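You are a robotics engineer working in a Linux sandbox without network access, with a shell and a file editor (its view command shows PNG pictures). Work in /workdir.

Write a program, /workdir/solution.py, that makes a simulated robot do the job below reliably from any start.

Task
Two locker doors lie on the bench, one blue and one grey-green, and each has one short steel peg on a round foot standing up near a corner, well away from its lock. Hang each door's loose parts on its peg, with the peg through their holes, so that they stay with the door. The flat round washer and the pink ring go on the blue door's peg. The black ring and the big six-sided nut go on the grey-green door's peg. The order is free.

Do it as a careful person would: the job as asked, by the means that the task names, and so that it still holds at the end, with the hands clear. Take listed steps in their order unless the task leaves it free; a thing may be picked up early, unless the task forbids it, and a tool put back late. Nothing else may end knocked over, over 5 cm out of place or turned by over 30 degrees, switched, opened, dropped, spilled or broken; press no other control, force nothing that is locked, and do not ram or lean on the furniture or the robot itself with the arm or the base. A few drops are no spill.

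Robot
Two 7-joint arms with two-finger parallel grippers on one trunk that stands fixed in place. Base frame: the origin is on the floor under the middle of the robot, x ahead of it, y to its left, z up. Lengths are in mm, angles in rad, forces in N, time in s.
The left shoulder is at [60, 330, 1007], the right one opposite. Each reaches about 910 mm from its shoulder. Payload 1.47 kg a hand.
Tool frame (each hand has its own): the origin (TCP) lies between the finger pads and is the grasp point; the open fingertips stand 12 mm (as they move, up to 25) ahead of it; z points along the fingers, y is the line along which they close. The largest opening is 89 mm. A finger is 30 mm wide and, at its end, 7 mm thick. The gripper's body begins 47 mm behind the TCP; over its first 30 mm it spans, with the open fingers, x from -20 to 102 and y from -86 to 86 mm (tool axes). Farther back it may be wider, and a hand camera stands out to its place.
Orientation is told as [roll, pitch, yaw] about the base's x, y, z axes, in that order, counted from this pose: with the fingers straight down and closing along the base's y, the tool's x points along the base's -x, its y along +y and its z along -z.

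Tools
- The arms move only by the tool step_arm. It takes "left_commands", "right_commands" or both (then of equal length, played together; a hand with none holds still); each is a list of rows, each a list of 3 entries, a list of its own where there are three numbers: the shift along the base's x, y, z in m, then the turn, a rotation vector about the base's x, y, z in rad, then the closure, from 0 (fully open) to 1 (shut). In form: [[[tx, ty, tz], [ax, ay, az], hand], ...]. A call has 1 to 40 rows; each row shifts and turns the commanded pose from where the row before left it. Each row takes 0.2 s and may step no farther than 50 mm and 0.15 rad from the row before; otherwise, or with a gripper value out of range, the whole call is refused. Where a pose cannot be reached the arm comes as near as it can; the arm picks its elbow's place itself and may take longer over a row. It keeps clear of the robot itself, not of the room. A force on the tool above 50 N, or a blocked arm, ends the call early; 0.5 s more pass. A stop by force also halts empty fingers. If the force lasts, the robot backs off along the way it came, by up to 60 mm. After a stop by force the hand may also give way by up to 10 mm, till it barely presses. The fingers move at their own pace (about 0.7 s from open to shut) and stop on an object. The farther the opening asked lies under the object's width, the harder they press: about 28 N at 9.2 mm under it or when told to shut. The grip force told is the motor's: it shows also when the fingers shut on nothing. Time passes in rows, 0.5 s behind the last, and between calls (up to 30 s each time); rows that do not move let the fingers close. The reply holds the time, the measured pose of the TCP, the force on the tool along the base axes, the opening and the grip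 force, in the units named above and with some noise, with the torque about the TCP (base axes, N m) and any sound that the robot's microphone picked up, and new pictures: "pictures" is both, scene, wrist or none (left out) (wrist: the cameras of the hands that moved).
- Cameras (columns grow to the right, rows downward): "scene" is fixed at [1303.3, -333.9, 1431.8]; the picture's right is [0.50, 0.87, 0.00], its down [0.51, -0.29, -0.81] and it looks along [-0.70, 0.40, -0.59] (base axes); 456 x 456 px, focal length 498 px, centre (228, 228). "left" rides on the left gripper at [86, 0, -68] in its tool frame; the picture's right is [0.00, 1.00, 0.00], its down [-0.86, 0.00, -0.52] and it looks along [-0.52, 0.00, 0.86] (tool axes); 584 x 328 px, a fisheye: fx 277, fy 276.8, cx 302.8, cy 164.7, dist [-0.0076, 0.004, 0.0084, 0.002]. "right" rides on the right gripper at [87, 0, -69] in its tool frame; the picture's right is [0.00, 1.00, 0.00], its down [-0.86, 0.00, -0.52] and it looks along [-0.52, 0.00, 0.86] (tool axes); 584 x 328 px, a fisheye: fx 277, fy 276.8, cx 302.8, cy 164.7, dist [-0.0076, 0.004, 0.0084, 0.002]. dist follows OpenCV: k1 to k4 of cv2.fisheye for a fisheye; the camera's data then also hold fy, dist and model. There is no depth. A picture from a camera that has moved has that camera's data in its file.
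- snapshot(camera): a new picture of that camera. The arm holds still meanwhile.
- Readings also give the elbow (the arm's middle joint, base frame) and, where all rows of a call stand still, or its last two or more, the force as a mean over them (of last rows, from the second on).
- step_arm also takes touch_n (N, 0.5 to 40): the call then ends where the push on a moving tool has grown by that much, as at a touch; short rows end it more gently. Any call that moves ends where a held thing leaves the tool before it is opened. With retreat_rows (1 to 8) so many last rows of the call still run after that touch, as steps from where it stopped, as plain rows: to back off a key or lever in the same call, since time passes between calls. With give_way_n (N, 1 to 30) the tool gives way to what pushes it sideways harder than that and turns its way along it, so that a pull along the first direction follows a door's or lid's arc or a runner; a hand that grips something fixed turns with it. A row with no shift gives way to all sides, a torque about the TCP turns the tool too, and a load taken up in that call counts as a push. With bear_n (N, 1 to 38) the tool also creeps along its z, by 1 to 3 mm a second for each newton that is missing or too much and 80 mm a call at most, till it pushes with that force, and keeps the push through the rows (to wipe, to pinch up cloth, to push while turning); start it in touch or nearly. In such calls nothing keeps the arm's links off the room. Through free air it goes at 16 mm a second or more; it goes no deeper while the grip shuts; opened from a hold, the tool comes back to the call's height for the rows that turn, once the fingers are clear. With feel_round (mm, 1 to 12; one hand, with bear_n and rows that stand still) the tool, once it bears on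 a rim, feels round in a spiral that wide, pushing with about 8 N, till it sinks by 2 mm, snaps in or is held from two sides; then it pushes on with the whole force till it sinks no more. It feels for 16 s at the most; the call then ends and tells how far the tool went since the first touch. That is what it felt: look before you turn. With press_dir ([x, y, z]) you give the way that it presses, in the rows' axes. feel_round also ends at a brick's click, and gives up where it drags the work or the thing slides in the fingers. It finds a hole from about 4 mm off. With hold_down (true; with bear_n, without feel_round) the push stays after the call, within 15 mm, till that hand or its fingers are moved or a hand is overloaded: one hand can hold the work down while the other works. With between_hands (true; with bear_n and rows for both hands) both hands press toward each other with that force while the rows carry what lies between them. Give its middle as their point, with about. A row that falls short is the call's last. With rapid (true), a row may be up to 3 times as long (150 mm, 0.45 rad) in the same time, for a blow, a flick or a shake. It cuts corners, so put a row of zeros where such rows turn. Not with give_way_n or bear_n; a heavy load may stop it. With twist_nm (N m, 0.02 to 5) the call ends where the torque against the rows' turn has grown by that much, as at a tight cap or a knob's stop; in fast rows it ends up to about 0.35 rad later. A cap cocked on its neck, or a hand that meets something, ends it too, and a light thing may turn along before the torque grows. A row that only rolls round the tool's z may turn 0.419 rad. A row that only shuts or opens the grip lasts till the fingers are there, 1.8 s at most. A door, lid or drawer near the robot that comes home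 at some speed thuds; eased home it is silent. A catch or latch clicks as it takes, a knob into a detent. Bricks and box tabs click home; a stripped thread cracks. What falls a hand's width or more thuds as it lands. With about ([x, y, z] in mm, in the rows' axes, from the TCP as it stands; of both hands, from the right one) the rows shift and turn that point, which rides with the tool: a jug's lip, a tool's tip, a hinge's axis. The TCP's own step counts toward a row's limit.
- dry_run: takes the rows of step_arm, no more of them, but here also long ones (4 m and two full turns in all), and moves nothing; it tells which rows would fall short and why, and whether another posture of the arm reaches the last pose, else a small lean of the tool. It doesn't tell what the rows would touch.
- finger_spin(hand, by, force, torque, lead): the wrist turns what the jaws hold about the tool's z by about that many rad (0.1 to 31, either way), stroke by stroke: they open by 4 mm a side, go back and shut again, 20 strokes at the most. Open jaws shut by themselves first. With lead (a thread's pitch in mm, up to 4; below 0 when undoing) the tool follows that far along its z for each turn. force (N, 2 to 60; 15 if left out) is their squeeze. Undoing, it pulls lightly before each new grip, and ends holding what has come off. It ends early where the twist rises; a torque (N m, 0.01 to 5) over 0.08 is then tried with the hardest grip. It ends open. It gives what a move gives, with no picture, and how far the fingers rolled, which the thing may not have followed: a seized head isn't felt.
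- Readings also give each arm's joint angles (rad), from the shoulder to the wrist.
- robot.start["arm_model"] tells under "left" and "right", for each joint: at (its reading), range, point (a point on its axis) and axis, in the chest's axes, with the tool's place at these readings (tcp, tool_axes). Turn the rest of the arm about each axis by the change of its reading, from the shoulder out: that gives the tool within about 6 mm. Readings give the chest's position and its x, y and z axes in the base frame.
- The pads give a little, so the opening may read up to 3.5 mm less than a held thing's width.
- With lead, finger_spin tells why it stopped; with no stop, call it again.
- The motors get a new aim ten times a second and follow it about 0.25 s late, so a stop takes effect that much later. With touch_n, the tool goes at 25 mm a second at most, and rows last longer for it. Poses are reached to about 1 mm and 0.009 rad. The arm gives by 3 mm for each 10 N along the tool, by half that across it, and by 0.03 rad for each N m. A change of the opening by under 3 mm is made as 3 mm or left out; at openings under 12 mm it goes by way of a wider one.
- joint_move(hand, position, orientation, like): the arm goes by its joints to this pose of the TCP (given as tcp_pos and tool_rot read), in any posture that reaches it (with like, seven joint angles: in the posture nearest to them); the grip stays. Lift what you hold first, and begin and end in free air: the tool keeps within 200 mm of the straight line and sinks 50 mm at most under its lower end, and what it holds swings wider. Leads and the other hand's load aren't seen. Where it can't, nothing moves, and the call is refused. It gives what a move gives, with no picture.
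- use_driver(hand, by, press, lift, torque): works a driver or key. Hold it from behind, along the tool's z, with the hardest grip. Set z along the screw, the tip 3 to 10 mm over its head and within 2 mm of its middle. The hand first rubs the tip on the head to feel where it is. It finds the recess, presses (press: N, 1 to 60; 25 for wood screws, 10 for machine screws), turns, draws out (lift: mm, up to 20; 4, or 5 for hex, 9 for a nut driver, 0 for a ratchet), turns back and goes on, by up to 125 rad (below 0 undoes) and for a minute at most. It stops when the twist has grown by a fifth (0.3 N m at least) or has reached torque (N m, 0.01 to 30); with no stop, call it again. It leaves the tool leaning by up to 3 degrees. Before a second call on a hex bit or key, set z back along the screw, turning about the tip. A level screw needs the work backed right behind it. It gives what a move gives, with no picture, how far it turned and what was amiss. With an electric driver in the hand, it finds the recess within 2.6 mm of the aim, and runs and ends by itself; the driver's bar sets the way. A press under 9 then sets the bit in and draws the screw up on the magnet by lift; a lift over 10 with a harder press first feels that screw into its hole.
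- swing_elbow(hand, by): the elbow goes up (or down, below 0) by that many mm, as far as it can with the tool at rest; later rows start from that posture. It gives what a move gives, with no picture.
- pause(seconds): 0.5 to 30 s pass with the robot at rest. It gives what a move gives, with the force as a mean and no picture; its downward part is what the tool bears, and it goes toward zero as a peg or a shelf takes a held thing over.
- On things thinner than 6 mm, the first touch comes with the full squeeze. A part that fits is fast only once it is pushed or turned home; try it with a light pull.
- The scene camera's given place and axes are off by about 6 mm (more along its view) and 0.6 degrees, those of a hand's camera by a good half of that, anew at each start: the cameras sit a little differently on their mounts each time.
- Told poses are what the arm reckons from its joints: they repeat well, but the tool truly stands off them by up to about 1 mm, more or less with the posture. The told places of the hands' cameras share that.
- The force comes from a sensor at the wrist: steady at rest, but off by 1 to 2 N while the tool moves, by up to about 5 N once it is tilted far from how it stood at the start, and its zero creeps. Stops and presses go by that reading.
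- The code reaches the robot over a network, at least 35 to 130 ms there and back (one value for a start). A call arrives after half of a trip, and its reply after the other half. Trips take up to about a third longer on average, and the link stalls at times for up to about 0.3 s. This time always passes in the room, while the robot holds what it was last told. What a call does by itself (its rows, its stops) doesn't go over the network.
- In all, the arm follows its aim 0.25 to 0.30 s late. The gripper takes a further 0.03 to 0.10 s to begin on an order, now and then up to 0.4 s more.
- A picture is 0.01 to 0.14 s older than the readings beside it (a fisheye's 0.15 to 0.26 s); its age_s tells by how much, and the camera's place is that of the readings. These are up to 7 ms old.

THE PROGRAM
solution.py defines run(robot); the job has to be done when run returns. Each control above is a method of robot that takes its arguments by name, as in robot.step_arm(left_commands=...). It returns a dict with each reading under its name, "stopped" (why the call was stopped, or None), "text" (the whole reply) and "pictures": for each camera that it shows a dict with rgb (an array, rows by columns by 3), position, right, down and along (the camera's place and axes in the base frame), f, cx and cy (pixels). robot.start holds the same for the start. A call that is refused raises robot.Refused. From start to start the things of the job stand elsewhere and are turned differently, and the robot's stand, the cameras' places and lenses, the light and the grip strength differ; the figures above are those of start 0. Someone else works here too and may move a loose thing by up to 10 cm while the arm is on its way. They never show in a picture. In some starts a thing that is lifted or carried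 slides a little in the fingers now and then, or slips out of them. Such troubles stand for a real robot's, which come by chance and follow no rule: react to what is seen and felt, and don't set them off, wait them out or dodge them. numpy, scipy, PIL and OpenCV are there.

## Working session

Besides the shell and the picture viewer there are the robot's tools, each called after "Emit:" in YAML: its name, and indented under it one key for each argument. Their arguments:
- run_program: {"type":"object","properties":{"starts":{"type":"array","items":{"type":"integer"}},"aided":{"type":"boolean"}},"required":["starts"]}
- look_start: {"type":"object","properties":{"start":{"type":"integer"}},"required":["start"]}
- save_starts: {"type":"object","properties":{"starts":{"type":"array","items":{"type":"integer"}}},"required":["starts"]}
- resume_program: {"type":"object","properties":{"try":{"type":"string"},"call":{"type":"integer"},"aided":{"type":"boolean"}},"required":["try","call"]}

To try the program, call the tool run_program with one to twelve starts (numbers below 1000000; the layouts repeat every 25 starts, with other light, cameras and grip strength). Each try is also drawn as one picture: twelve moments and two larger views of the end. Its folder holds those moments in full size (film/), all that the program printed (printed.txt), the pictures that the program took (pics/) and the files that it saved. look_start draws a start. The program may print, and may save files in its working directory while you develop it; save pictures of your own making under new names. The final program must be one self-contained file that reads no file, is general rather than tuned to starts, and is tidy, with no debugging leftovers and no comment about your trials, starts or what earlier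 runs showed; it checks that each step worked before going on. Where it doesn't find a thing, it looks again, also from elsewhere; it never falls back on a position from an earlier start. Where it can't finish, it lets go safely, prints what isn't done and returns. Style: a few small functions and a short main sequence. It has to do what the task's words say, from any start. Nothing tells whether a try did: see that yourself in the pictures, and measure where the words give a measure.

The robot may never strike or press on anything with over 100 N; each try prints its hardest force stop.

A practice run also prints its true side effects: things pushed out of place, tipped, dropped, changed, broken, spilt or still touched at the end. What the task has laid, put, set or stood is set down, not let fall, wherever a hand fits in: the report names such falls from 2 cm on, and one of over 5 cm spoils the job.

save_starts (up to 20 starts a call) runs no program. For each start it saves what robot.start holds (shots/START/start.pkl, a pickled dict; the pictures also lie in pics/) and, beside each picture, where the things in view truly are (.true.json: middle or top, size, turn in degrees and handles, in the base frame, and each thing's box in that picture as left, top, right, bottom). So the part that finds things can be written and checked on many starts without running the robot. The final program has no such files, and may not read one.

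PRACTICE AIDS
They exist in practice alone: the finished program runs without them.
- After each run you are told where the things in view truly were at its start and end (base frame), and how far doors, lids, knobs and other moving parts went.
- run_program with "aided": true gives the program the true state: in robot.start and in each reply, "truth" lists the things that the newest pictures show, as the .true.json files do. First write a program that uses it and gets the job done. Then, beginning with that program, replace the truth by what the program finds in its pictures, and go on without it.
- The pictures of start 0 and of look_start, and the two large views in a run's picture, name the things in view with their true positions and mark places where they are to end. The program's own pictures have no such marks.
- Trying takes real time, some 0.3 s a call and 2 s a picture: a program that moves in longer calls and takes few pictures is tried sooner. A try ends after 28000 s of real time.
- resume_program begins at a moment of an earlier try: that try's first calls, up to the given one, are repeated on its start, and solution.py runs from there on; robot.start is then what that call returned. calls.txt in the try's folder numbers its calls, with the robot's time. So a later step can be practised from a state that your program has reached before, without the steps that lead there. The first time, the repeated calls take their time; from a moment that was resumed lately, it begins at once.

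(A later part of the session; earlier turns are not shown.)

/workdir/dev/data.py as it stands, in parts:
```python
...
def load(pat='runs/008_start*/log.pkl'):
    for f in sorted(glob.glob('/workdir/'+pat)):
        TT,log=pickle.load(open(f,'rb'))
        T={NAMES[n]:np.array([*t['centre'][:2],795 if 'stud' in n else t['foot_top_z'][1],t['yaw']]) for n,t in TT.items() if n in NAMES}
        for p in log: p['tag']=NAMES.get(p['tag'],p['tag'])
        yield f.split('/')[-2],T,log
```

View /workdir/start0/pics/000_scene.png

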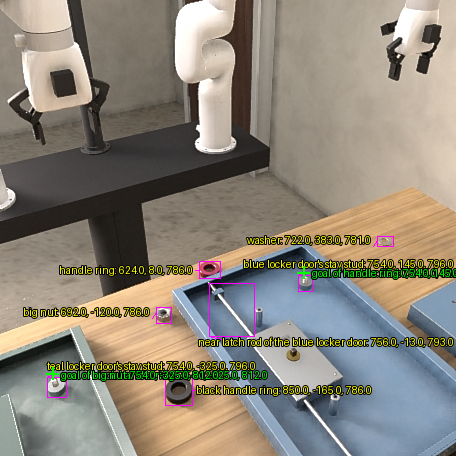

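```bash
cd /workdir && cat > /tmp/lay.py <<'E'
import json,glob,numpy as np
for s in range(20):
    T={}
    for f in glob.glob(f'shots/{s}/**/*.true.json',recursive=True):
        d=json.load(open(f))
        L=d if isinstance(d,list) else d.get('things',d)
        for t in L: T[t['name']]=t
    if s==0: print(list(T)); print(T['washer'])
    g=lambda n: np.round(T[n]['centre'][:2]).astype(int).tolist() if n in T else None
    print(s,'bp',g("blue locker door's stay stud"),'w',g('washer'),'p',g('handle ring'),'b',g('black handle ring'),'n',g('big nut'))
E
python3 /tmp/lay.py; ls runs/008_start3 runs/007_start0; cat runs/007_start0/calls.txt | head -30
```

```text
['washer', "blue locker door's stay stud", 'handle ring', 'black handle ring', "teal locker door's stay stud", 'big nut', 'near latch rod of the blue locker door']
{'name': 'washer', 'centre': [722.0, 383.0, 781.0], 'size': [33.0, 33.0, 3.0], 'yaw': 85.0, 'tilt': 0, 'foot_top_z': [780.0, 783.0], 'box': [144, 237, 160, 251]}
0 bp [754, 145] w [722, 383] p [624, 8] b [850, -165] n [692, -120]
1 bp [720, 110] w [817, 439] p [727, -167] b [853, -186] n [668, -209]
2 bp [655, 145] w [532, 281] p [655, -182] b [897, -198] n [686, -129]
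3 bp [620, 53] w [691, 162] p [583, -253] b [929, -218] n [500, -285]
4 bp [670, 63] w [602, 218] p [586, -300] b [869, -281] n [551, -500]
5 bp [620, 184] w [710, 529] p [548, -88] b [766, -102] n [596, -142]
6 bp [639, 195] w [739, 430] p [555, -82] b [806, -138] n [614, -175]
7 bp [620, 101] w [589, 397] p [703, -176] b [797, -225] n [631, -243]
8 bp [591, 145] w [664, 369] p [728, -143] b [906, -168] n [537, -160]
9 bp [620, 56] w [544, 185] p [556, -241] b [758, -296] n [703, -306]
10 bp [670, 97] w [618, 264] p [643, -177] b [808, -179] n [604, -275]
11 bp [670, 162] w [734, 435] p [685, -193] b [860, -134] n [569, -172]
12 bp [620, 140] w [670, 274] p [707, -203] b [800, -166] n [505, -148]
13 bp [620, 102] w [638, 447] p [554, -170] b [806, -265] n [617, -170]
14 bp [670, 126] w [677, 497] p [628, -158] b [857, -237] n [667, -246]
15 bp [559, 145] w [578, 538] p [621, -137] b [765, -173] n [597, -230]
16 bp [608, 95] w [635, 392] p [615, -187] b [895, -244] n [771, -226]
17 bp [620, 144] w [619, 511] p [703, -206] b [831, -156] n [525, -129]
18 bp [720, 105] w [652, 226] p [792, -252] b [858, -163] n [648, -203]
19 bp [665, 145] w [646, 394] p [758, -170] b [913, -171] n [639, -161]
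runs/007_start0:
calls.txt
film
film.png
pics
printed.txt
solution.py

runs/008_start3:
calls.txt
film
film.png
log.pkl
pics
printed.txt
solution.py
1 4.2 s step_arm
2 7.5 s step_arm
3 9.6 s step_arm
4 10.4 s step_arm
5 11.5 s step_arm
6 16.0 s step_arm
7 17.0 s step_arm
8 17.8 s step_arm
9 22.1 s step_arm
10 23.8 s step_arm
11 25.4 s step_arm
12 29.0 s step_arm
13 29.8 s step_arm
14 30.7 s step_arm
15 34.3 s step_arm
16 35.3 s step_arm
17 36.1 s step_arm
18 39.6 s step_arm
19 40.6 s step_arm
20 41.9 s step_arm
21 44.0 s step_arm
22 45.1 s step_arm
23 49.2 s step_arm
24 50.9 s step_arm
25 52.5 s step_arm
26 56.9 s step_arm
27 58.6 s step_arm
28 60.3 s step_arm
29 64.0 s step_arm
30 65.7 s step_arm
```

```bash
cd /workdir && cat runs/006_start3/solution.py; echo ------; cat runs/006_start3/printed.txt | head -60; echo ------; cat runs/007_start0/solution.py; echo; tail -40 runs/007_start0/printed.txt
```

```text
exec(open('/workdir/dev/common.py').read())
def truth(r): return {t['name']:t for t in r['truth']}
def run(robot):
    T={n:np.array(t['centre']) for n,t in truth(robot.start).items()}
    a=Arm(robot,'right'); a.flip()
    R=axes(0,.35)
    a.move([640,-400,870],R)
    def st(tag,r): print(tag,r['right_tcp_pos'],r['right_tool_rot'],r['time_s'])
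    for i in range(3): r=robot.snapshot(camera='right'); print(list(r), r['text'][:100], r['pictures']['right']['position'])
    st('pause',robot.pause(seconds=1))
    for i in range(2): st('zero',robot.step_arm(right_commands=[[[0,0,0],[0,0,0],0]]))
    for d in ([.5,0,0],[.5,0,0],[.5,0,0],[0,.5,0],[0,.5,0],[0,.5,0],[-1.5,-1.5,0],[0,0,-10],[0,0,-10],[0,0,20],[20,20,0],[-20,-20,0]):
        st(str(d),robot.step_arm(right_commands=[[list(np.array(d)/1000),[0,0,0],0]]))
        a.st=robot.pause(seconds=.5); st('   ',a.st)
    def show(a,tag,n):
        p=a.shot(tag); t=truth(p).get(n)
        if t: print('   TRUE',tag,t['name'],t['centre'],t['tilt'],t['foot_top_z'],t['yaw'])
        p=dict(robot.snapshot(camera='scene')['pictures']['scene']); p.update(tag=tag,p=a.p,R=a.R); S.append(p)
    S=[]
    def pick(a,n,psi,th,gap,lift,back=True):
        c=T[n]; R=axes(psi,th); off=R@np.array([-15*min(1,th/.2),0,25.5]); z0=780+15*np.sin(th)+25.5*np.cos(th); xy=(c-off)[:2]
        a.move([*xy,z0+55],R); a.setgap(gap); show(a,'over',n)
        a.move([*xy,z0+6],R); a.move([*xy,z0-6],step=1,touch_n=2); print('TOUCH',a.p[2]-z0,a.g('ft_force')); z=a.p[2]
        if lift: a.move([*xy,z+lift])
        a.grip=1; a.rows([[[0,0,0],[0,0,0],1]]); print('GRIP',th,a.g('finger_gap'),a.g('grasp_force'),a.g('ft_force')); show(a,'grip',n)
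        a.move(a.p+[0,0,45]); show(a,'lift',n)
        if back:
            a.move([*xy,z+6]); a.move([*xy,z-3],step=1,touch_n=2); a.setgap(gap); a.move(a.p+[0,0,55])
    a.move([760,-250,900],axes(.15,.9))
    pick(a,'black handle ring',.15,.9,48,1.5,False)
    R=axes(-.15,.9); off=R@np.array([-15,0,25.5]); a.move([*(T["teal locker door's stay stud"]-off)[:2],a.p[2]],R)
    a.move(a.p-[0,0,15]); a.move(a.p-[0,0,22],step=1,touch_n=2); show(a,'hang','black handle ring'); a.setgap(50); a.move(a.p+[0,0,60])
    a.move([450,-500,1000],axes(-.3,0))
    b=Arm(robot,'left'); b.st=a.st; b.flip(); b.move([600,200,950],axes(0,0))
    for th in (0,.2,.45,.75): pick(b,'washer',0,th,42,0)
    pickle.dump((a.log,b.log,S),open('log.pkl','wb'))
------
right move [ 488.9 -329.8  989.8] err [-0.2  0.5  0. ] 0 q [0.85, -0.216, -0.789, 2.135, -0.166, 1.168, -0.265] elb [69.9, -374.8, 1301.1] t 4.6
right move [ 640 -400  870] err [ 0.1 -0.6 -0.3] 0.0058 q [0.602, 0.419, -0.763, 2.039, 0.654, 0.525, -0.597] elb [208.1, -273.0, 1259.2] t 6.6
['stopped', 'text', 'taken', 'truth', 'pictures'] taken [ 699.2 -400.3  964.9]
['stopped', 'text', 'taken', 'truth', 'pictures'] taken [ 699.2 -400.2  965. ]
['stopped', 'text', 'taken', 'truth', 'pictures'] taken [ 699.1 -400.1  964.9]
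pause [640.1, -400.4, 869.8] [-0.003, 0.347, -3.142] 8.3
zero [640.1, -400.4, 869.8] [-0.003, 0.347, -3.142] 9.2
zero [640.1, -400.4, 869.8] [-0.003, 0.347, -3.142] 10.1
[0.5, 0, 0] [640.1, -400.4, 869.8] [-0.003, 0.347, -3.142] 10.9
    [640.1, -400.4, 869.8] [-0.003, 0.347, -3.142] 11.9
[0.5, 0, 0] [641.4, -400.4, 869.8] [-0.003, 0.347, -3.142] 12.7
    [641.4, -400.2, 869.7] [-0.003, 0.347, -3.142] 13.8
[0.5, 0, 0] [641.4, -400.2, 869.8] [-0.003, 0.347, -3.142] 14.6
    [641.4, -400.2, 869.8] [-0.003, 0.347, -3.142] 15.6
[0, 0.5, 0] [641.4, -400.2, 869.8] [-0.003, 0.347, -3.142] 16.4
    [641.4, -400.2, 869.8] [-0.003, 0.347, -3.142] 17.4
[0, 0.5, 0] [642.3, -399.4, 869.9] [-0.003, 0.345, -3.142] 18.2
    [642.3, -399.5, 869.9] [-0.003, 0.347, -3.142] 19.3
[0, 0.5, 0] [641.6, -398.9, 870.1] [-0.003, 0.347, -3.142] 20.1
    [641.6, -398.9, 870.1] [-0.003, 0.347, -3.142] 21.1
[-1.5, -1.5, 0] [640.2, -400.4, 869.8] [-0.003, 0.347, -3.142] 21.9
    [640.2, -400.3, 869.8] [-0.003, 0.347, -3.142] 23.0
[0, 0, -10] [640.5, -400.6, 859.7] [-0.003, 0.345, -3.142] 23.8
    [640.4, -400.6, 859.7] [-0.003, 0.347, -3.142] 24.9
[0, 0, -10] [640.0, -401.2, 849.7] [-0.003, 0.345, -3.142] 25.7
    [639.7, -400.9, 849.6] [-0.003, 0.347, -3.142] 26.7
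[0, 0, 20] [640.0, -400.4, 870.1] [-0.003, 0.351, -3.14] 27.5
    [639.9, -400.8, 870.0] [-0.003, 0.351, -3.142] 28.5
[20, 20, 0] [659.9, -381.2, 869.2] [-0.002, 0.349, 3.142] 29.4
    [659.9, -380.4, 869.4] [-0.003, 0.35, -3.142] 30.4
[-20, -20, 0] [640.4, -399.6, 869.8] [-0.003, 0.35, -3.14] 31.2
    [639.8, -400.6, 869.7] [-0.003, 0.35, -3.142] 32.2
right move [ 760 -250  900] err [ 0.2  1.3 -0.4] 0.006 q [0.387, 0.602, -0.187, 1.658, 1.887, 0.003, -1.752] elb [257.0, -260.0, 1218.8] t 34.1
right move [ 918.5 -219.6  862.6] err [ 0.2 -1.   1. ] 0.0076 q [0.384, 1.276, -0.515, 0.827, 1.04, 0.279, -0.592] elb [342.1, -244.0, 1048.8] t 36.0
gap 48 48.4 0.0
   TRUE over black handle ring [929.0, -218.0, 786.0] 0 [780.0, 792.0] -167.0
right move [ 918.5 -219.6  813.6] err [ 0.3 -0.2  8. ] 0.0096 q [0.349, 1.37, -0.457, 0.752, 1.051, 0.227, -0.62] elb [347.1, -249.9, 1019.1] t 38.2
STOP stopped in row 2 (right hand): the force on the tool changed by as much as was asked; the commanded pose now lies on the row's line, as far along as the tool got
right move [ 918.5 -219.6  801.6] err [ 0.1 -0.3 20.1] 0 q [0.349, 1.365, -0.459, 0.756, 1.042, 0.236, -0.613] elb [345.9, -249.7, 1021.0] t 39.3
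TOUCH 14.099042164685898 [0.3, 1.2, -0.2]
right move [ 918.5 -219.6  823.2] err [-0.9  0.6 -0.9] 0 q [0.354, 1.358, -0.459, 0.766, 1.044, 0.232, -0.616] elb [346.2, -249.0, 1023.0] t 40.2
GRIP 0.9 0.0 22.5 [0.4, 1.6, -1.2]
   TRUE grip black handle ring [929.0, -218.0, 786.0] 0 [780.0, 792.0] -167.0
right move [ 917.8 -218.7  867.3] err [-0.5 -0.8 -0.5] 0 q [0.382, 1.257, -0.494, 0.843, 1.012, 0.272, -0.578] elb [341.0, -243.8, 1053.0] t 42.5
   TRUE lift black handle ring [929.0, -218.0, 786.0] 0 [780.0, 792.0] -167.0
right move [ 609.5 -415.4  866.8] err [1.6 0.7 1. ] 0.0064 q [0.717, 0.349, -0.817, 2.189, 2.66, 0.211, -2.423] elb [186.0, -270.9, 1270.0] t 46.2
right move [ 611.1 -414.7  852.8] err [-0.2 -0.8  0.7] 0 q [0.714, 0.391, -0.819, 2.197, 2.679, 0.253, -2.419] elb [193.9, -263.9, 1264.1] t 47.1
STOP stopped in row 20 (right hand): the force on the tool changed by as much as was asked; the commanded pose now lies on the row's line, as far along as the tool got
right move [ 610.9 -415.5  831.5] err [ 0.2 -0.1  4. ] 0 q [0.71, 0.445, -0.815, 2.204, 2.704, 0.304, -2.414] elb [204.8, -255.9, 1256.1] t 51.8
   TRUE hang black handle ring [929.0, -218.0, 786.0] 0 [780.0, 792.0] -167.0
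gap 50 50.0 0.0
right move [ 609.8 -415.6  895.2] err [0.3 0.5 0.6] 0 q [0.756, 0.278, -0.848, 2.178, 2.601, 0.141, -2.398] elb [169.9, -280.9, 1278.9] t 54.9
right move [ 450 -500 1000] err [ 0.2  0.7 -0.4] 0.0047 q [1.309, 0.593, -1.967, 2.098, 0.56, 1.335, -0.569] elb [144.9, -199.8, 1261.0] t 58.5
left move [ 409.3  526.2 1024.7] err [ 0.3 -0.3 -0.3] 0 q [-0.201, -0.272, -0.274, 2.145, -0.08, 1.26, 0.066] elb [28.0, 337.9, 1303.1] t 62.9
left move [600 200 950] err [-0.9  2.3  1.7] 0.0046 q [0.154, 0.291, 0.089, 1.716, -0.026, 1.133, 0.253] elb [192.0, 304.9, 1273.1] t 66.3
left move [691.  162.  860.5] err [ 0.5 -2.4  0.3] 0.0072 q [0.206, 0.744, 0.084, 1.279, -0.059, 1.124, 0.288] elb [291.0, 276.9, 1186.9] t 68.5
gap 42 42.4 0.0
   TRUE over washer [691.0, 162.0, 781.0] 0 [780.0, 783.0] -142.0
left move [691.  162.  811.5] err [0.4 0.2 0.7] 0.0054 q [0.204, 0.796, 0.077, 1.335, -0.061, 1.012, 0.295] elb [300.0, 275.9, 1175.1] t 71.7
STOP stopped in row 11 (left hand): the force on the tool changed by as much as was asked; the commanded pose now lies on the row's line, as far along as the tool got
------
exec(open('/workdir/dev/common.py').read())
def truth(r): return {t['name']:t for t in r['truth']}
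def run(robot):
    a=Arm(robot,'right'); a.flip()
    edge=-260
    def corner(th): return axes(0,th)@np.array([-15*(th>0),0,25])
    a.move([720,-190,900],axes(0,0)); a.setgap(48)
    for th,x,hs in ((0,720,(27,22,16,10,2)),(.9,790,(26,20,14,8,2))):
        R=axes(0,th); a.move([x,-190,900],R)
        for h in hs:
            p=np.array([x,edge+65,780+h])-corner(th); a.move(p); a.move(p-[0,40,0],step=2,touch_n=2)
            print('SIDE',th,h,round((30-h)/np.cos(th),1),'out',round(a.p[1]-edge-24,1),a.g('ft_force'),a.g('ft_torque')); a.move(p)
        a.move([x,-190,900])
    th=.9; R=axes(0,th)
    for d in (30,50,70,90,110,130,150):
        p=np.array([664+d,-345 if d<70 or d>110 else -370,845])-corner(th); 
        p[1]=-290 if d>70 else -330
        if d>70: break
    a.move([700,-190,950],axes(0,0)); 
    B=Arm(robot,'left'); B.st=a.st; B.sync(); a.move([450,-500,1000]); B.st=a.st; B.flip(); B.move([650,300,950],axes(0,0)); B.setgap(48)
    for d in (30,50,70,90,110,130,150):
        p=np.array([664+d,85,850])-corner(th); B.move(p,R); B.move(p-[0,0,70],step=2,touch_n=2)
        print('UNDER',d,'corner below rim by',round(810-(B.p+corner(th))[2],1),B.g('ft_force'),B.g('ft_torque'),B.g('joint angles')); B.move(p)
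    for y in (-35,-50,-65,-80):
        p=np.array([800,210-y,850])-corner(th); B.move(p,R); B.move(p-[0,0,75],step=2,touch_n=2)
        print('BESIDE',-y,'corner above bench',round((B.p+corner(th))[2]-780,1),B.g('ft_force'),B.g('ft_torque')); B.move(p)
    for th in (.6,.8,1.,1.1,1.2):
        p=np.array([800,310,840])-corner(th); B.move(p,axes(0,th)); B.move(p-[0,0,65],step=2,touch_n=2)
        print('TILT',th,'corner above bench',round((B.p+corner(th))[2]-780,1),B.g('ft_force'),B.g('ft_torque'),B.g('joint angles')); B.move(p)

SIDE 0 27 3.0 out 8.6 [-0.1, 0.9, 0.4] [0.01, -0.01, 0.02]
SIDE 0 22 8.0 out 9.3 [-0.3, 0.8, 0.7] [0.01, -0.01, 0.0]
SIDE 0 16 14.0 out 15.8 [0.0, 0.7, 0.3] [0.0, 0.03, -0.01]
SIDE 0 10 20.0 out 15.7 [-0.2, 0.7, -0.1] [0.05, -0.02, 0.01]
SIDE 0 2 28.0 out 15.7 [-0.1, 0.8, 0.3] [0.02, -0.01, 0.01]
SIDE 0.9 26 6.4 out 9.4 [0.3, 2.2, 0.4] [-0.14, 0.1, -0.23]
SIDE 0.9 20 16.1 out 9.2 [0.3, 2.7, 0.3] [-0.12, 0.09, -0.2]
SIDE 0.9 14 25.7 out 15.9 [0.4, 2.1, 0.4] [-0.14, 0.1, -0.21]
SIDE 0.9 8 35.4 out 15.9 [0.3, 2.5, 0.0] [-0.19, 0.05, -0.27]
SIDE 0.9 2 45.0 out 15.7 [0.4, 2.0, 0.5] [-0.19, 0.08, -0.25]
UNDER 30 corner below rim by 13.7 [1.4, 0.1, 0.2] [0.0, 0.05, -0.04] [1.232, 0.99, -1.077, 1.953, -0.756, -0.347, 1.613]
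UNDER 50 corner below rim by 27.7 [0.7, 0.4, 0.2] [-0.02, -0.01, -0.05] [1.145, 1.021, -1.004, 1.871, -0.702, -0.326, 1.555]
UNDER 70 corner below rim by 27.9 [0.1, 0.0, 0.3] [0.01, 0.0, 0.0] [1.056, 1.009, -0.927, 1.798, -0.675, -0.284, 1.484]
UNDER 90 corner below rim by 27.9 [0.6, 0.3, 0.4] [-0.02, -0.01, -0.04] [0.967, 1.005, -0.845, 1.716, -0.651, -0.237, 1.412]
UNDER 110 corner below rim by 27.8 [0.4, 0.2, 0.3] [-0.02, -0.04, -0.06] [0.878, 1.011, -0.761, 1.628, -0.623, -0.19, 1.339]
UNDER 130 corner below rim by 27.7 [1.0, 0.5, 0.8] [-0.02, 0.08, -0.06] [0.789, 1.026, -0.675, 1.532, -0.595, -0.14, 1.264]
UNDER 150 corner below rim by 22.6 [-0.1, 0.0, -0.1] [-0.02, 0.02, -0.03] [0.707, 1.033, -0.593, 1.447, -0.571, -0.089, 1.183]
BESIDE 35 corner above bench 16.2 [0.1, 0.9, 0.1] [-0.08, -0.01, -0.09]
BESIDE 50 corner above bench -0.5 [0.3, 0.7, -0.1] [-0.08, -0.03, -0.1]
BESIDE 65 corner above bench -0.5 [0.0, 0.4, -0.2] [-0.05, -0.09, -0.08]
BESIDE 80 corner above bench -0.7 [0.4, 0.2, 0.3] [-0.03, 0.0, -0.06]
TILT 0.6 corner above bench -0.9 [0.2, 0.2, 0.1] [-0.04, -0.01, -0.03] [-0.194, 0.838, 0.225, 1.553, -0.63, 0.192, 0.489]
TILT 0.8 corner above bench -0.7 [0.3, 0.7, 0.0] [-0.07, -0.01, -0.07] [0.091, 0.834, -0.195, 1.679, -0.665, -0.213, 0.728]
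TILT 1.0 corner above bench -0.5 [0.3, 0.0, 0.4] [-0.01, -0.02, -0.04] [0.407, 0.99, -0.59, 1.768, -0.389, -0.6, 0.764]
TILT 1.1 corner above bench -0.3 [0.5, 0.6, 0.3] [-0.07, -0.09, -0.08] [0.473, 1.073, -0.648, 1.789, -0.215, -0.737, 0.714]
TILT 1.2 corner above bench -0.1 [0.3, 0.4, 0.1] [-0.05, -0.07, -0.06] [0.499, 1.152, -0.663, 1.784, -0.072, -0.855, 0.667]
```

```bash
cd /workdir && ls runs/006_start3/pics | head -40; ls runs/007_start0/pics | head -40; ls runs/004_start0/pics | head -50; cat runs/004_start0/solution.py
```

```text
000_left.json
000_left.png
000_right.json
000_right.png
000_scene.json
000_scene.png
004_right.json
004_right.png
005_right.json
005_right.png
006_right.json
006_right.png
042_right.json
042_right.png
043_scene.json
043_scene.png
048_right.json
048_right.png
049_scene.json
049_scene.png
051_right.json
051_right.png
052_scene.json
052_scene.png
057_right.json
057_right.png
058_scene.json
058_scene.png
068_left.json
068_left.png
069_scene.json
069_scene.png
073_left.json
073_left.png
074_scene.json
074_scene.png
076_left.json
076_left.png
077_scene.json
077_scene.png
000_left.json
000_left.png
000_right.json
000_right.png
000_scene.json
000_scene.png
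000_left.json
000_left.png
000_right.json
000_right.png
000_scene.json
000_scene.png
006_right.json
006_right.png
014_right.json
014_right.png
016_right.json
016_right.png
020_right.json
020_right.png
025_right.json
025_right.png
028_right.json
028_right.png
030_right.json
030_right.png
036_right.json
036_right.png
038_right.json
038_right.png
041_right.json
041_right.png
049_right.json
049_right.png
051_right.json
051_right.png
054_right.json
054_right.png
059_right.json
059_right.png
061_right.json
061_right.png
064_right.json
064_right.png
067_right.json
067_right.png
exec(open('/workdir/dev/common.py').read())
def truth(r): return {t['name']:t for t in r['truth']}
def run(robot):
    T={n:np.array(t['centre']) for n,t in truth(robot.start).items()}
    a=Arm(robot,'right'); a.flip()
    peg=T["teal locker door's stay stud"]
    def touch(xy,z0,z1,R,tag):
        a.move([*xy,z0],R); a.move([*xy,z0],R); a.move([*xy,z1],step=1,touch_n=2); print('TOUCH',tag,a.p,a.g('ft_force')); z=a.p[2]; return z
    a.move([700,-200,900],axes(0,0))
    def show(tag):
        p=a.shot(tag)
        for t in p['truth']:
            if t['name'] in('big nut','black handle ring'): print('   TRUE',tag,t['name'],t['centre'],t['tilt'],t['foot_top_z'],t['yaw'],t['size'])
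        return truth(p)
    def carry(n,psi,th,gap,tip,feel=False):
        c=T[n]; R=axes(psi,th)
        off=R@np.array([-15*(th>0),0,tip])
        a.move(c-off+[0,0,70],R); a.setgap(gap); show('over')
        z=touch((c-off)[:2],780-off[2]+6,780-off[2]-6,R,n)
        a.move([*(c-off)[:2],z+3],R)
        a.grip=1; a.rows([[[0,0,0],[0,0,0],1]]); print('GRIP',a.g('finger_gap'),a.g('grasp_force'),a.g('ft_force')); show('grip')
        a.move(a.p+[0,0,55]); show('lift')
        R=axes(0,th); off=R@np.array([-15*(th>0),0,tip])
        a.move([*(peg-off)[:2],z+55],R); a.move([*(peg-off)[:2],z+40],R); t=show('peg')
        xy=a.p[:2]+peg[:2]-t[n]['centre'][:2]
        zz=touch(xy,z+38,z+5,R,'hang'); print('part bottom',780+zz-z-3); show('down')
        if feel:
            a.rows([[[0,0,0],[0,0,0],1]]*3,bear_n=8,feel_round=3,press_dir=[0,0,-1]); print('FEEL',a.st['text'].split('chest axes')[1],a.p); t=show('feel')
            a.move(a.p+[0,0,4]); t=show('up'); xy=a.p[:2]+peg[:2]-t[n]['centre'][:2]
            zz=touch(xy,a.p[2],z+5,R,'hang'); print('part bottom',780+zz-z-3)
        a.setgap(gap); show('open'); a.move(a.p+[0,0,50]); show('away')
    carry('black handle ring',np.radians(26),.5,55,25,True)
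    carry('big nut',np.radians(26),0,34,26)
    robot.pause(seconds=10); show('end')
    pickle.dump(a.log,open('log.pkl','wb'))
```

```bash
cd /workdir && python3 -c "
from PIL import Image
import numpy as np
f=['006','014','016','020','025','036','038','041','049','051','054','064']
I=[np.array(Image.open(f'runs/004_start0/pics/{n}_right.png').convert('RGB')) for n in f]
Image.fromarray(np.vstack([np.hstack(I[i:i+3]) for i in range(0,12,3)])).save('/tmp/a.png')
"; tail -32 runs/006_start3/printed.txt | cut -c1-150; grep -v move runs/004_start0/printed.txt | cut -c1-220
```

```text
left move [702.1 162.  861.4] err [-0.5  0.5 -0.4] 0 q [0.232, 0.621, 0.045, 1.539, -0.108, 0.791, 0.34] elb [267.0, 278.1, 1215.1] t 97.1
left move [693.4 162.  864.5] err [ 0.6 -0.6  0.7] 0.0054 q [0.326, 0.492, -0.059, 1.848, -0.258, 0.377, 0.504] elb [235.9, 273.8, 1239.9] t 98.1
gap 42 42.4 0.1
   TRUE over washer [637.0, 182.0, 781.0] 0 [780.0, 783.0] -144.0
left move [693.4 162.  815.5] err [-0.3  0.8 -0.8] 0.0066 q [0.335, 0.586, -0.08, 1.861, -0.276, 0.272, 0.524] elb [256.0, 266.0, 1222.0] t 100.1
STOP stopped in row 10 (left hand): the force on the tool changed by as much as was asked; the commanded pose now lies on the row's line, as far along
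left move [693.4 162.  803.5] err [-0.1 -0.8  4.2] 0 q [0.34, 0.604, -0.084, 1.857, -0.279, 0.26, 0.531] elb [259.1, 264.0, 1218.9] t 102.7
TOUCH -1.785884121661752 [0.8, 0.2, 0.3]
GRIP 0.45 0.0 22.3 [0.4, 0.6, 0.7]
   TRUE grip washer [637.0, 182.0, 781.0] 0 [780.0, 783.0] -144.0
left move [693.9 161.8 853.3] err [-0.8 -0.4 -1.8] 0 q [0.323, 0.515, -0.058, 1.854, -0.258, 0.353, 0.496] elb [240.9, 273.0, 1236.1] t 105.0
   TRUE lift washer [637.0, 182.0, 781.0] 0 [780.0, 783.0] -144.0
left move [693.4 162.  813.7] err [0.5 0.  1.2] 0 q [0.335, 0.59, -0.08, 1.857, -0.274, 0.274, 0.522] elb [256.0, 266.0, 1222.0] t 106.1
STOP stopped in row 9 (left hand): the force on the tool changed by as much as was asked; the commanded pose now lies on the row's line, as far along 
left move [693.4 162.  804.7] err [0.6 0.1 3.5] 0 q [0.339, 0.604, -0.084, 1.857, -0.276, 0.26, 0.525] elb [258.8, 265.0, 1219.0] t 108.5
gap 42 42.4 0.0
left move [694.  162.3 862.8] err [-0.4 -0.6  0. ] 0 q [0.319, 0.496, -0.054, 1.85, -0.251, 0.375, 0.487] elb [236.9, 274.0, 1240.0] t 110.7
left move [684.6 162.  863.9] err [0.5 0.3 0.7] 0.0049 q [0.798, 0.538, -0.625, 2.073, -0.538, -0.124, 0.922] elb [212.0, 218.1, 1237.0] t 111.9
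gap 42 42.4 0.0
   TRUE over washer [637.0, 182.0, 781.0] 0 [780.0, 783.0] -144.0
left move [684.6 162.  814.9] err [-0.4 -0.5  0.2] 0.0061 q [0.846, 0.693, -0.679, 2.063, -0.478, -0.237, 0.955] elb [230.1, 188.2, 1206.1] t 114.0
STOP stopped in row 12 (left hand): the force on the tool changed by as much as was asked; the commanded pose now lies on the row's line, as far along
left move [684.6 162.  802.9] err [-0.3 -0.7  4.5] 0 q [0.846, 0.717, -0.679, 2.059, -0.468, -0.253, 0.956] elb [233.0, 185.0, 1201.2] t 116.9
TOUCH -1.4826475566324007 [0.8, 0.8, 0.5]
GRIP 0.75 0.0 22.2 [1.3, 0.8, 1.7]
   TRUE grip washer [637.0, 182.0, 781.0] 0 [780.0, 783.0] -144.0
left move [684.4 162.4 852.8] err [-0.9 -0.2 -0.4] 0 q [0.829, 0.576, -0.654, 2.079, -0.504, -0.154, 0.913] elb [214.9, 208.0, 1229.9] t 119.2
left move [684.6 162.  813.4] err [1.4 0.2 0.5] 0 q [0.836, 0.698, -0.668, 2.059, -0.461, -0.241, 0.935] elb [231.9, 189.2, 1205.2] t 120.1
STOP stopped in row 10 (left hand): the force on the tool changed by as much as was asked; the commanded pose now lies on the row's line, as far along
left move [684.6 162.  804.4] err [ 0.8 -0.4  3.2] 0 q [0.84, 0.716, -0.67, 2.058, -0.452, -0.253, 0.937] elb [233.0, 186.1, 1201.3] t 122.7
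gap 42 42.0 0.6
left move [684.6 161.2 862.3] err [-0.2  0.9  0.1] 0 q [0.826, 0.548, -0.646, 2.08, -0.49, -0.131, 0.885] elb [211.1, 213.0, 1235.0] t 124.9
gap 55 54.8 0.0
   TRUE over black handle ring [850.0, -165.0, 786.0] 0 [780.0, 792.0] -94.0 [41.0, 36.0, 12.0]
   TRUE over big nut [692.0, -120.0, 786.0] 0 [780.0, 793.0] -154.0 [28.0, 24.0, 13.0]
STOP stopped in row 12 (right hand): the force on the tool changed by as much as was asked; the commanded pose now lies on the row's line, as far along as the tool got
TOUCH black handle ring [ 851.8 -164.1  807.9] [0.2, 0.5, 1.4]
GRIP 35.7 27.9 [0.3, 0.6, 0.3]
   TRUE grip black handle ring [851.0, -167.0, 786.0] 0 [780.0, 792.0] -96.0 [41.0, 36.0, 12.0]
   TRUE grip big nut [692.0, -120.0, 786.0] 0 [780.0, 793.0] -154.0 [28.0, 24.0, 13.0]
   TRUE lift black handle ring [850.0, -167.0, 841.0] 0 [835.0, 847.0] -96.0 [41.0, 36.0, 12.0]
   TRUE lift big nut [692.0, -120.0, 786.0] 0 [780.0, 793.0] -154.0 [28.0, 24.0, 13.0]
   TRUE peg black handle ring [754.0, -328.0, 823.0] 0 [817.0, 830.0] -121.0 [41.0, 36.0, 12.0]
   TRUE peg big nut [692.0, -120.0, 786.0] 0 [780.0, 793.0] -154.0 [28.0, 24.0, 13.0]
STOP stopped in row 25 (right hand): the force on the tool changed by as much as was asked; the commanded pose now lies on the row's line, as far along as the tool got
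TOUCH hang [ 755.6 -323.3  825.5] [-0.1, 0.7, 1.0]
part bottom 794.6
   TRUE down black handle ring [754.0, -325.0, 801.0] 0 [795.0, 807.0] -121.0 [41.0, 36.0, 12.0]
   TRUE down big nut [692.0, -120.0, 786.0] 0 [780.0, 793.0] -154.0 [28.0, 24.0, 13.0]
FEEL : [[1.0, 0.0, 0.0002], [0.0, 1.0, 0.0], [-0.0002, 0.0, 1.0]] [ 755.3 -319.4  825.1]
   TRUE feel black handle ring [754.0, -322.0, 801.0] 0 [795.0, 807.0] -121.0 [41.0, 36.0, 12.0]
   TRUE feel big nut [692.0, -120.0, 786.0] 0 [780.0, 793.0] -154.0 [28.0, 24.0, 13.0]
   TRUE up black handle ring [754.0, -321.0, 801.0] 0 [795.0, 807.0] -121.0 [41.0, 36.0, 12.0]
   TRUE up big nut [692.0, -120.0, 786.0] 0 [780.0, 793.0] -154.0 [28.0, 24.0, 13.0]
STOP stopped in row 3 (right hand): the force on the tool changed by as much as was asked; the commanded pose now lies on the row's line, as far along as the tool got
TOUCH hang [ 754.6 -321.6  825.3] [0.4, 1.2, 0.9]
part bottom 794.4
gap 55 54.8 0.1
   TRUE open black handle ring [752.0, -326.0, 801.0] 0 [795.0, 807.0] -121.0 [41.0, 36.0, 12.0]
   TRUE open big nut [692.0, -120.0, 786.0] 0 [780.0, 793.0] -154.0 [28.0, 24.0, 13.0]
   TRUE away black handle ring [752.0, -326.0, 801.0] 0 [795.0, 807.0] -121.0 [41.0, 36.0, 12.0]
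   TRUE away big nut [692.0, -120.0, 786.0] 0 [780.0, 793.0] -154.0 [28.0, 24.0, 13.0]
gap 34 33.6 0.1
   TRUE over black handle ring [752.0, -326.0, 801.0] 0 [795.0, 807.0] -121.0 [41.0, 36.0, 12.0]
   TRUE over big nut [692.0, -120.0, 786.0] 0 [780.0, 793.0] -154.0 [28.0, 24.0, 13.0]
STOP stopped in row 9 (right hand): the force on the tool changed by as much as was asked; the commanded pose now lies on the row's line, as far along as the tool got
TOUCH big nut [ 692.6 -119.9  806. ] [-0.4, 0.0, 0.7]
GRIP 23.9 28.0 [-0.2, 0.3, 0.2]
   TRUE grip black handle ring [752.0, -326.0, 801.0] 0 [795.0, 807.0] -121.0 [41.0, 36.0, 12.0]
   TRUE grip big nut [693.0, -121.0, 787.0] 0 [780.0, 793.0] -154.0 [28.0, 24.0, 13.0]
   TRUE lift black handle ring [752.0, -326.0, 801.0] 0 [795.0, 807.0] -121.0 [41.0, 36.0, 12.0]
   TRUE lift big nut [693.0, -122.0, 841.0] 0 [835.0, 848.0] -154.0 [28.0, 24.0, 13.0]
   TRUE peg black handle ring [752.0, -326.0, 801.0] 0 [795.0, 807.0] -121.0 [41.0, 36.0, 12.0]
   TRUE peg big nut [755.0, -326.0, 824.0] 0 [818.0, 831.0] -180.0 [28.0, 24.0, 13.0]
STOP stopped in row 11 (right hand): the force on the tool changed by as much as was asked; the commanded pose now lies on the row's line, as far along as the tool got
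TOUCH hang [ 752.1 -323.2  835.9] [0.1, 0.1, 0.7]
part bottom 806.9000000000001
   TRUE down black handle ring [752.0, -326.0, 801.0] 0 [795.0, 807.0] -121.0 [41.0, 36.0, 12.0]
   TRUE down big nut [754.0, -325.0, 814.0] 1 [807.0, 820.0] 180.0 [28.0, 24.0, 13.0]
gap 34 34.4 0.1
   TRUE open black handle ring [752.0, -326.0, 801.0] 0 [795.0, 807.0] -121.0 [41.0, 36.0, 12.0]
   TRUE open big nut [754.0, -325.0, 813.0] 0 [807.0, 820.0] 180.0 [28.0, 24.0, 13.0]
   TRUE away black handle ring [752.0, -326.0, 801.0] 0 [795.0, 807.0] -121.0 [41.0, 36.0, 12.0]
   TRUE away big nut [754.0, -325.0, 813.0] 0 [807.0, 820.0] 180.0 [28.0, 24.0, 13.0]
   TRUE end black handle ring [752.0, -326.0, 801.0] 0 [795.0, 807.0] -121.0 [41.0, 36.0, 12.0]
   TRUE end big nut [754.0, -325.0, 813.0] 0 [807.0, 820.0] 180.0 [28.0, 24.0, 13.0]
```

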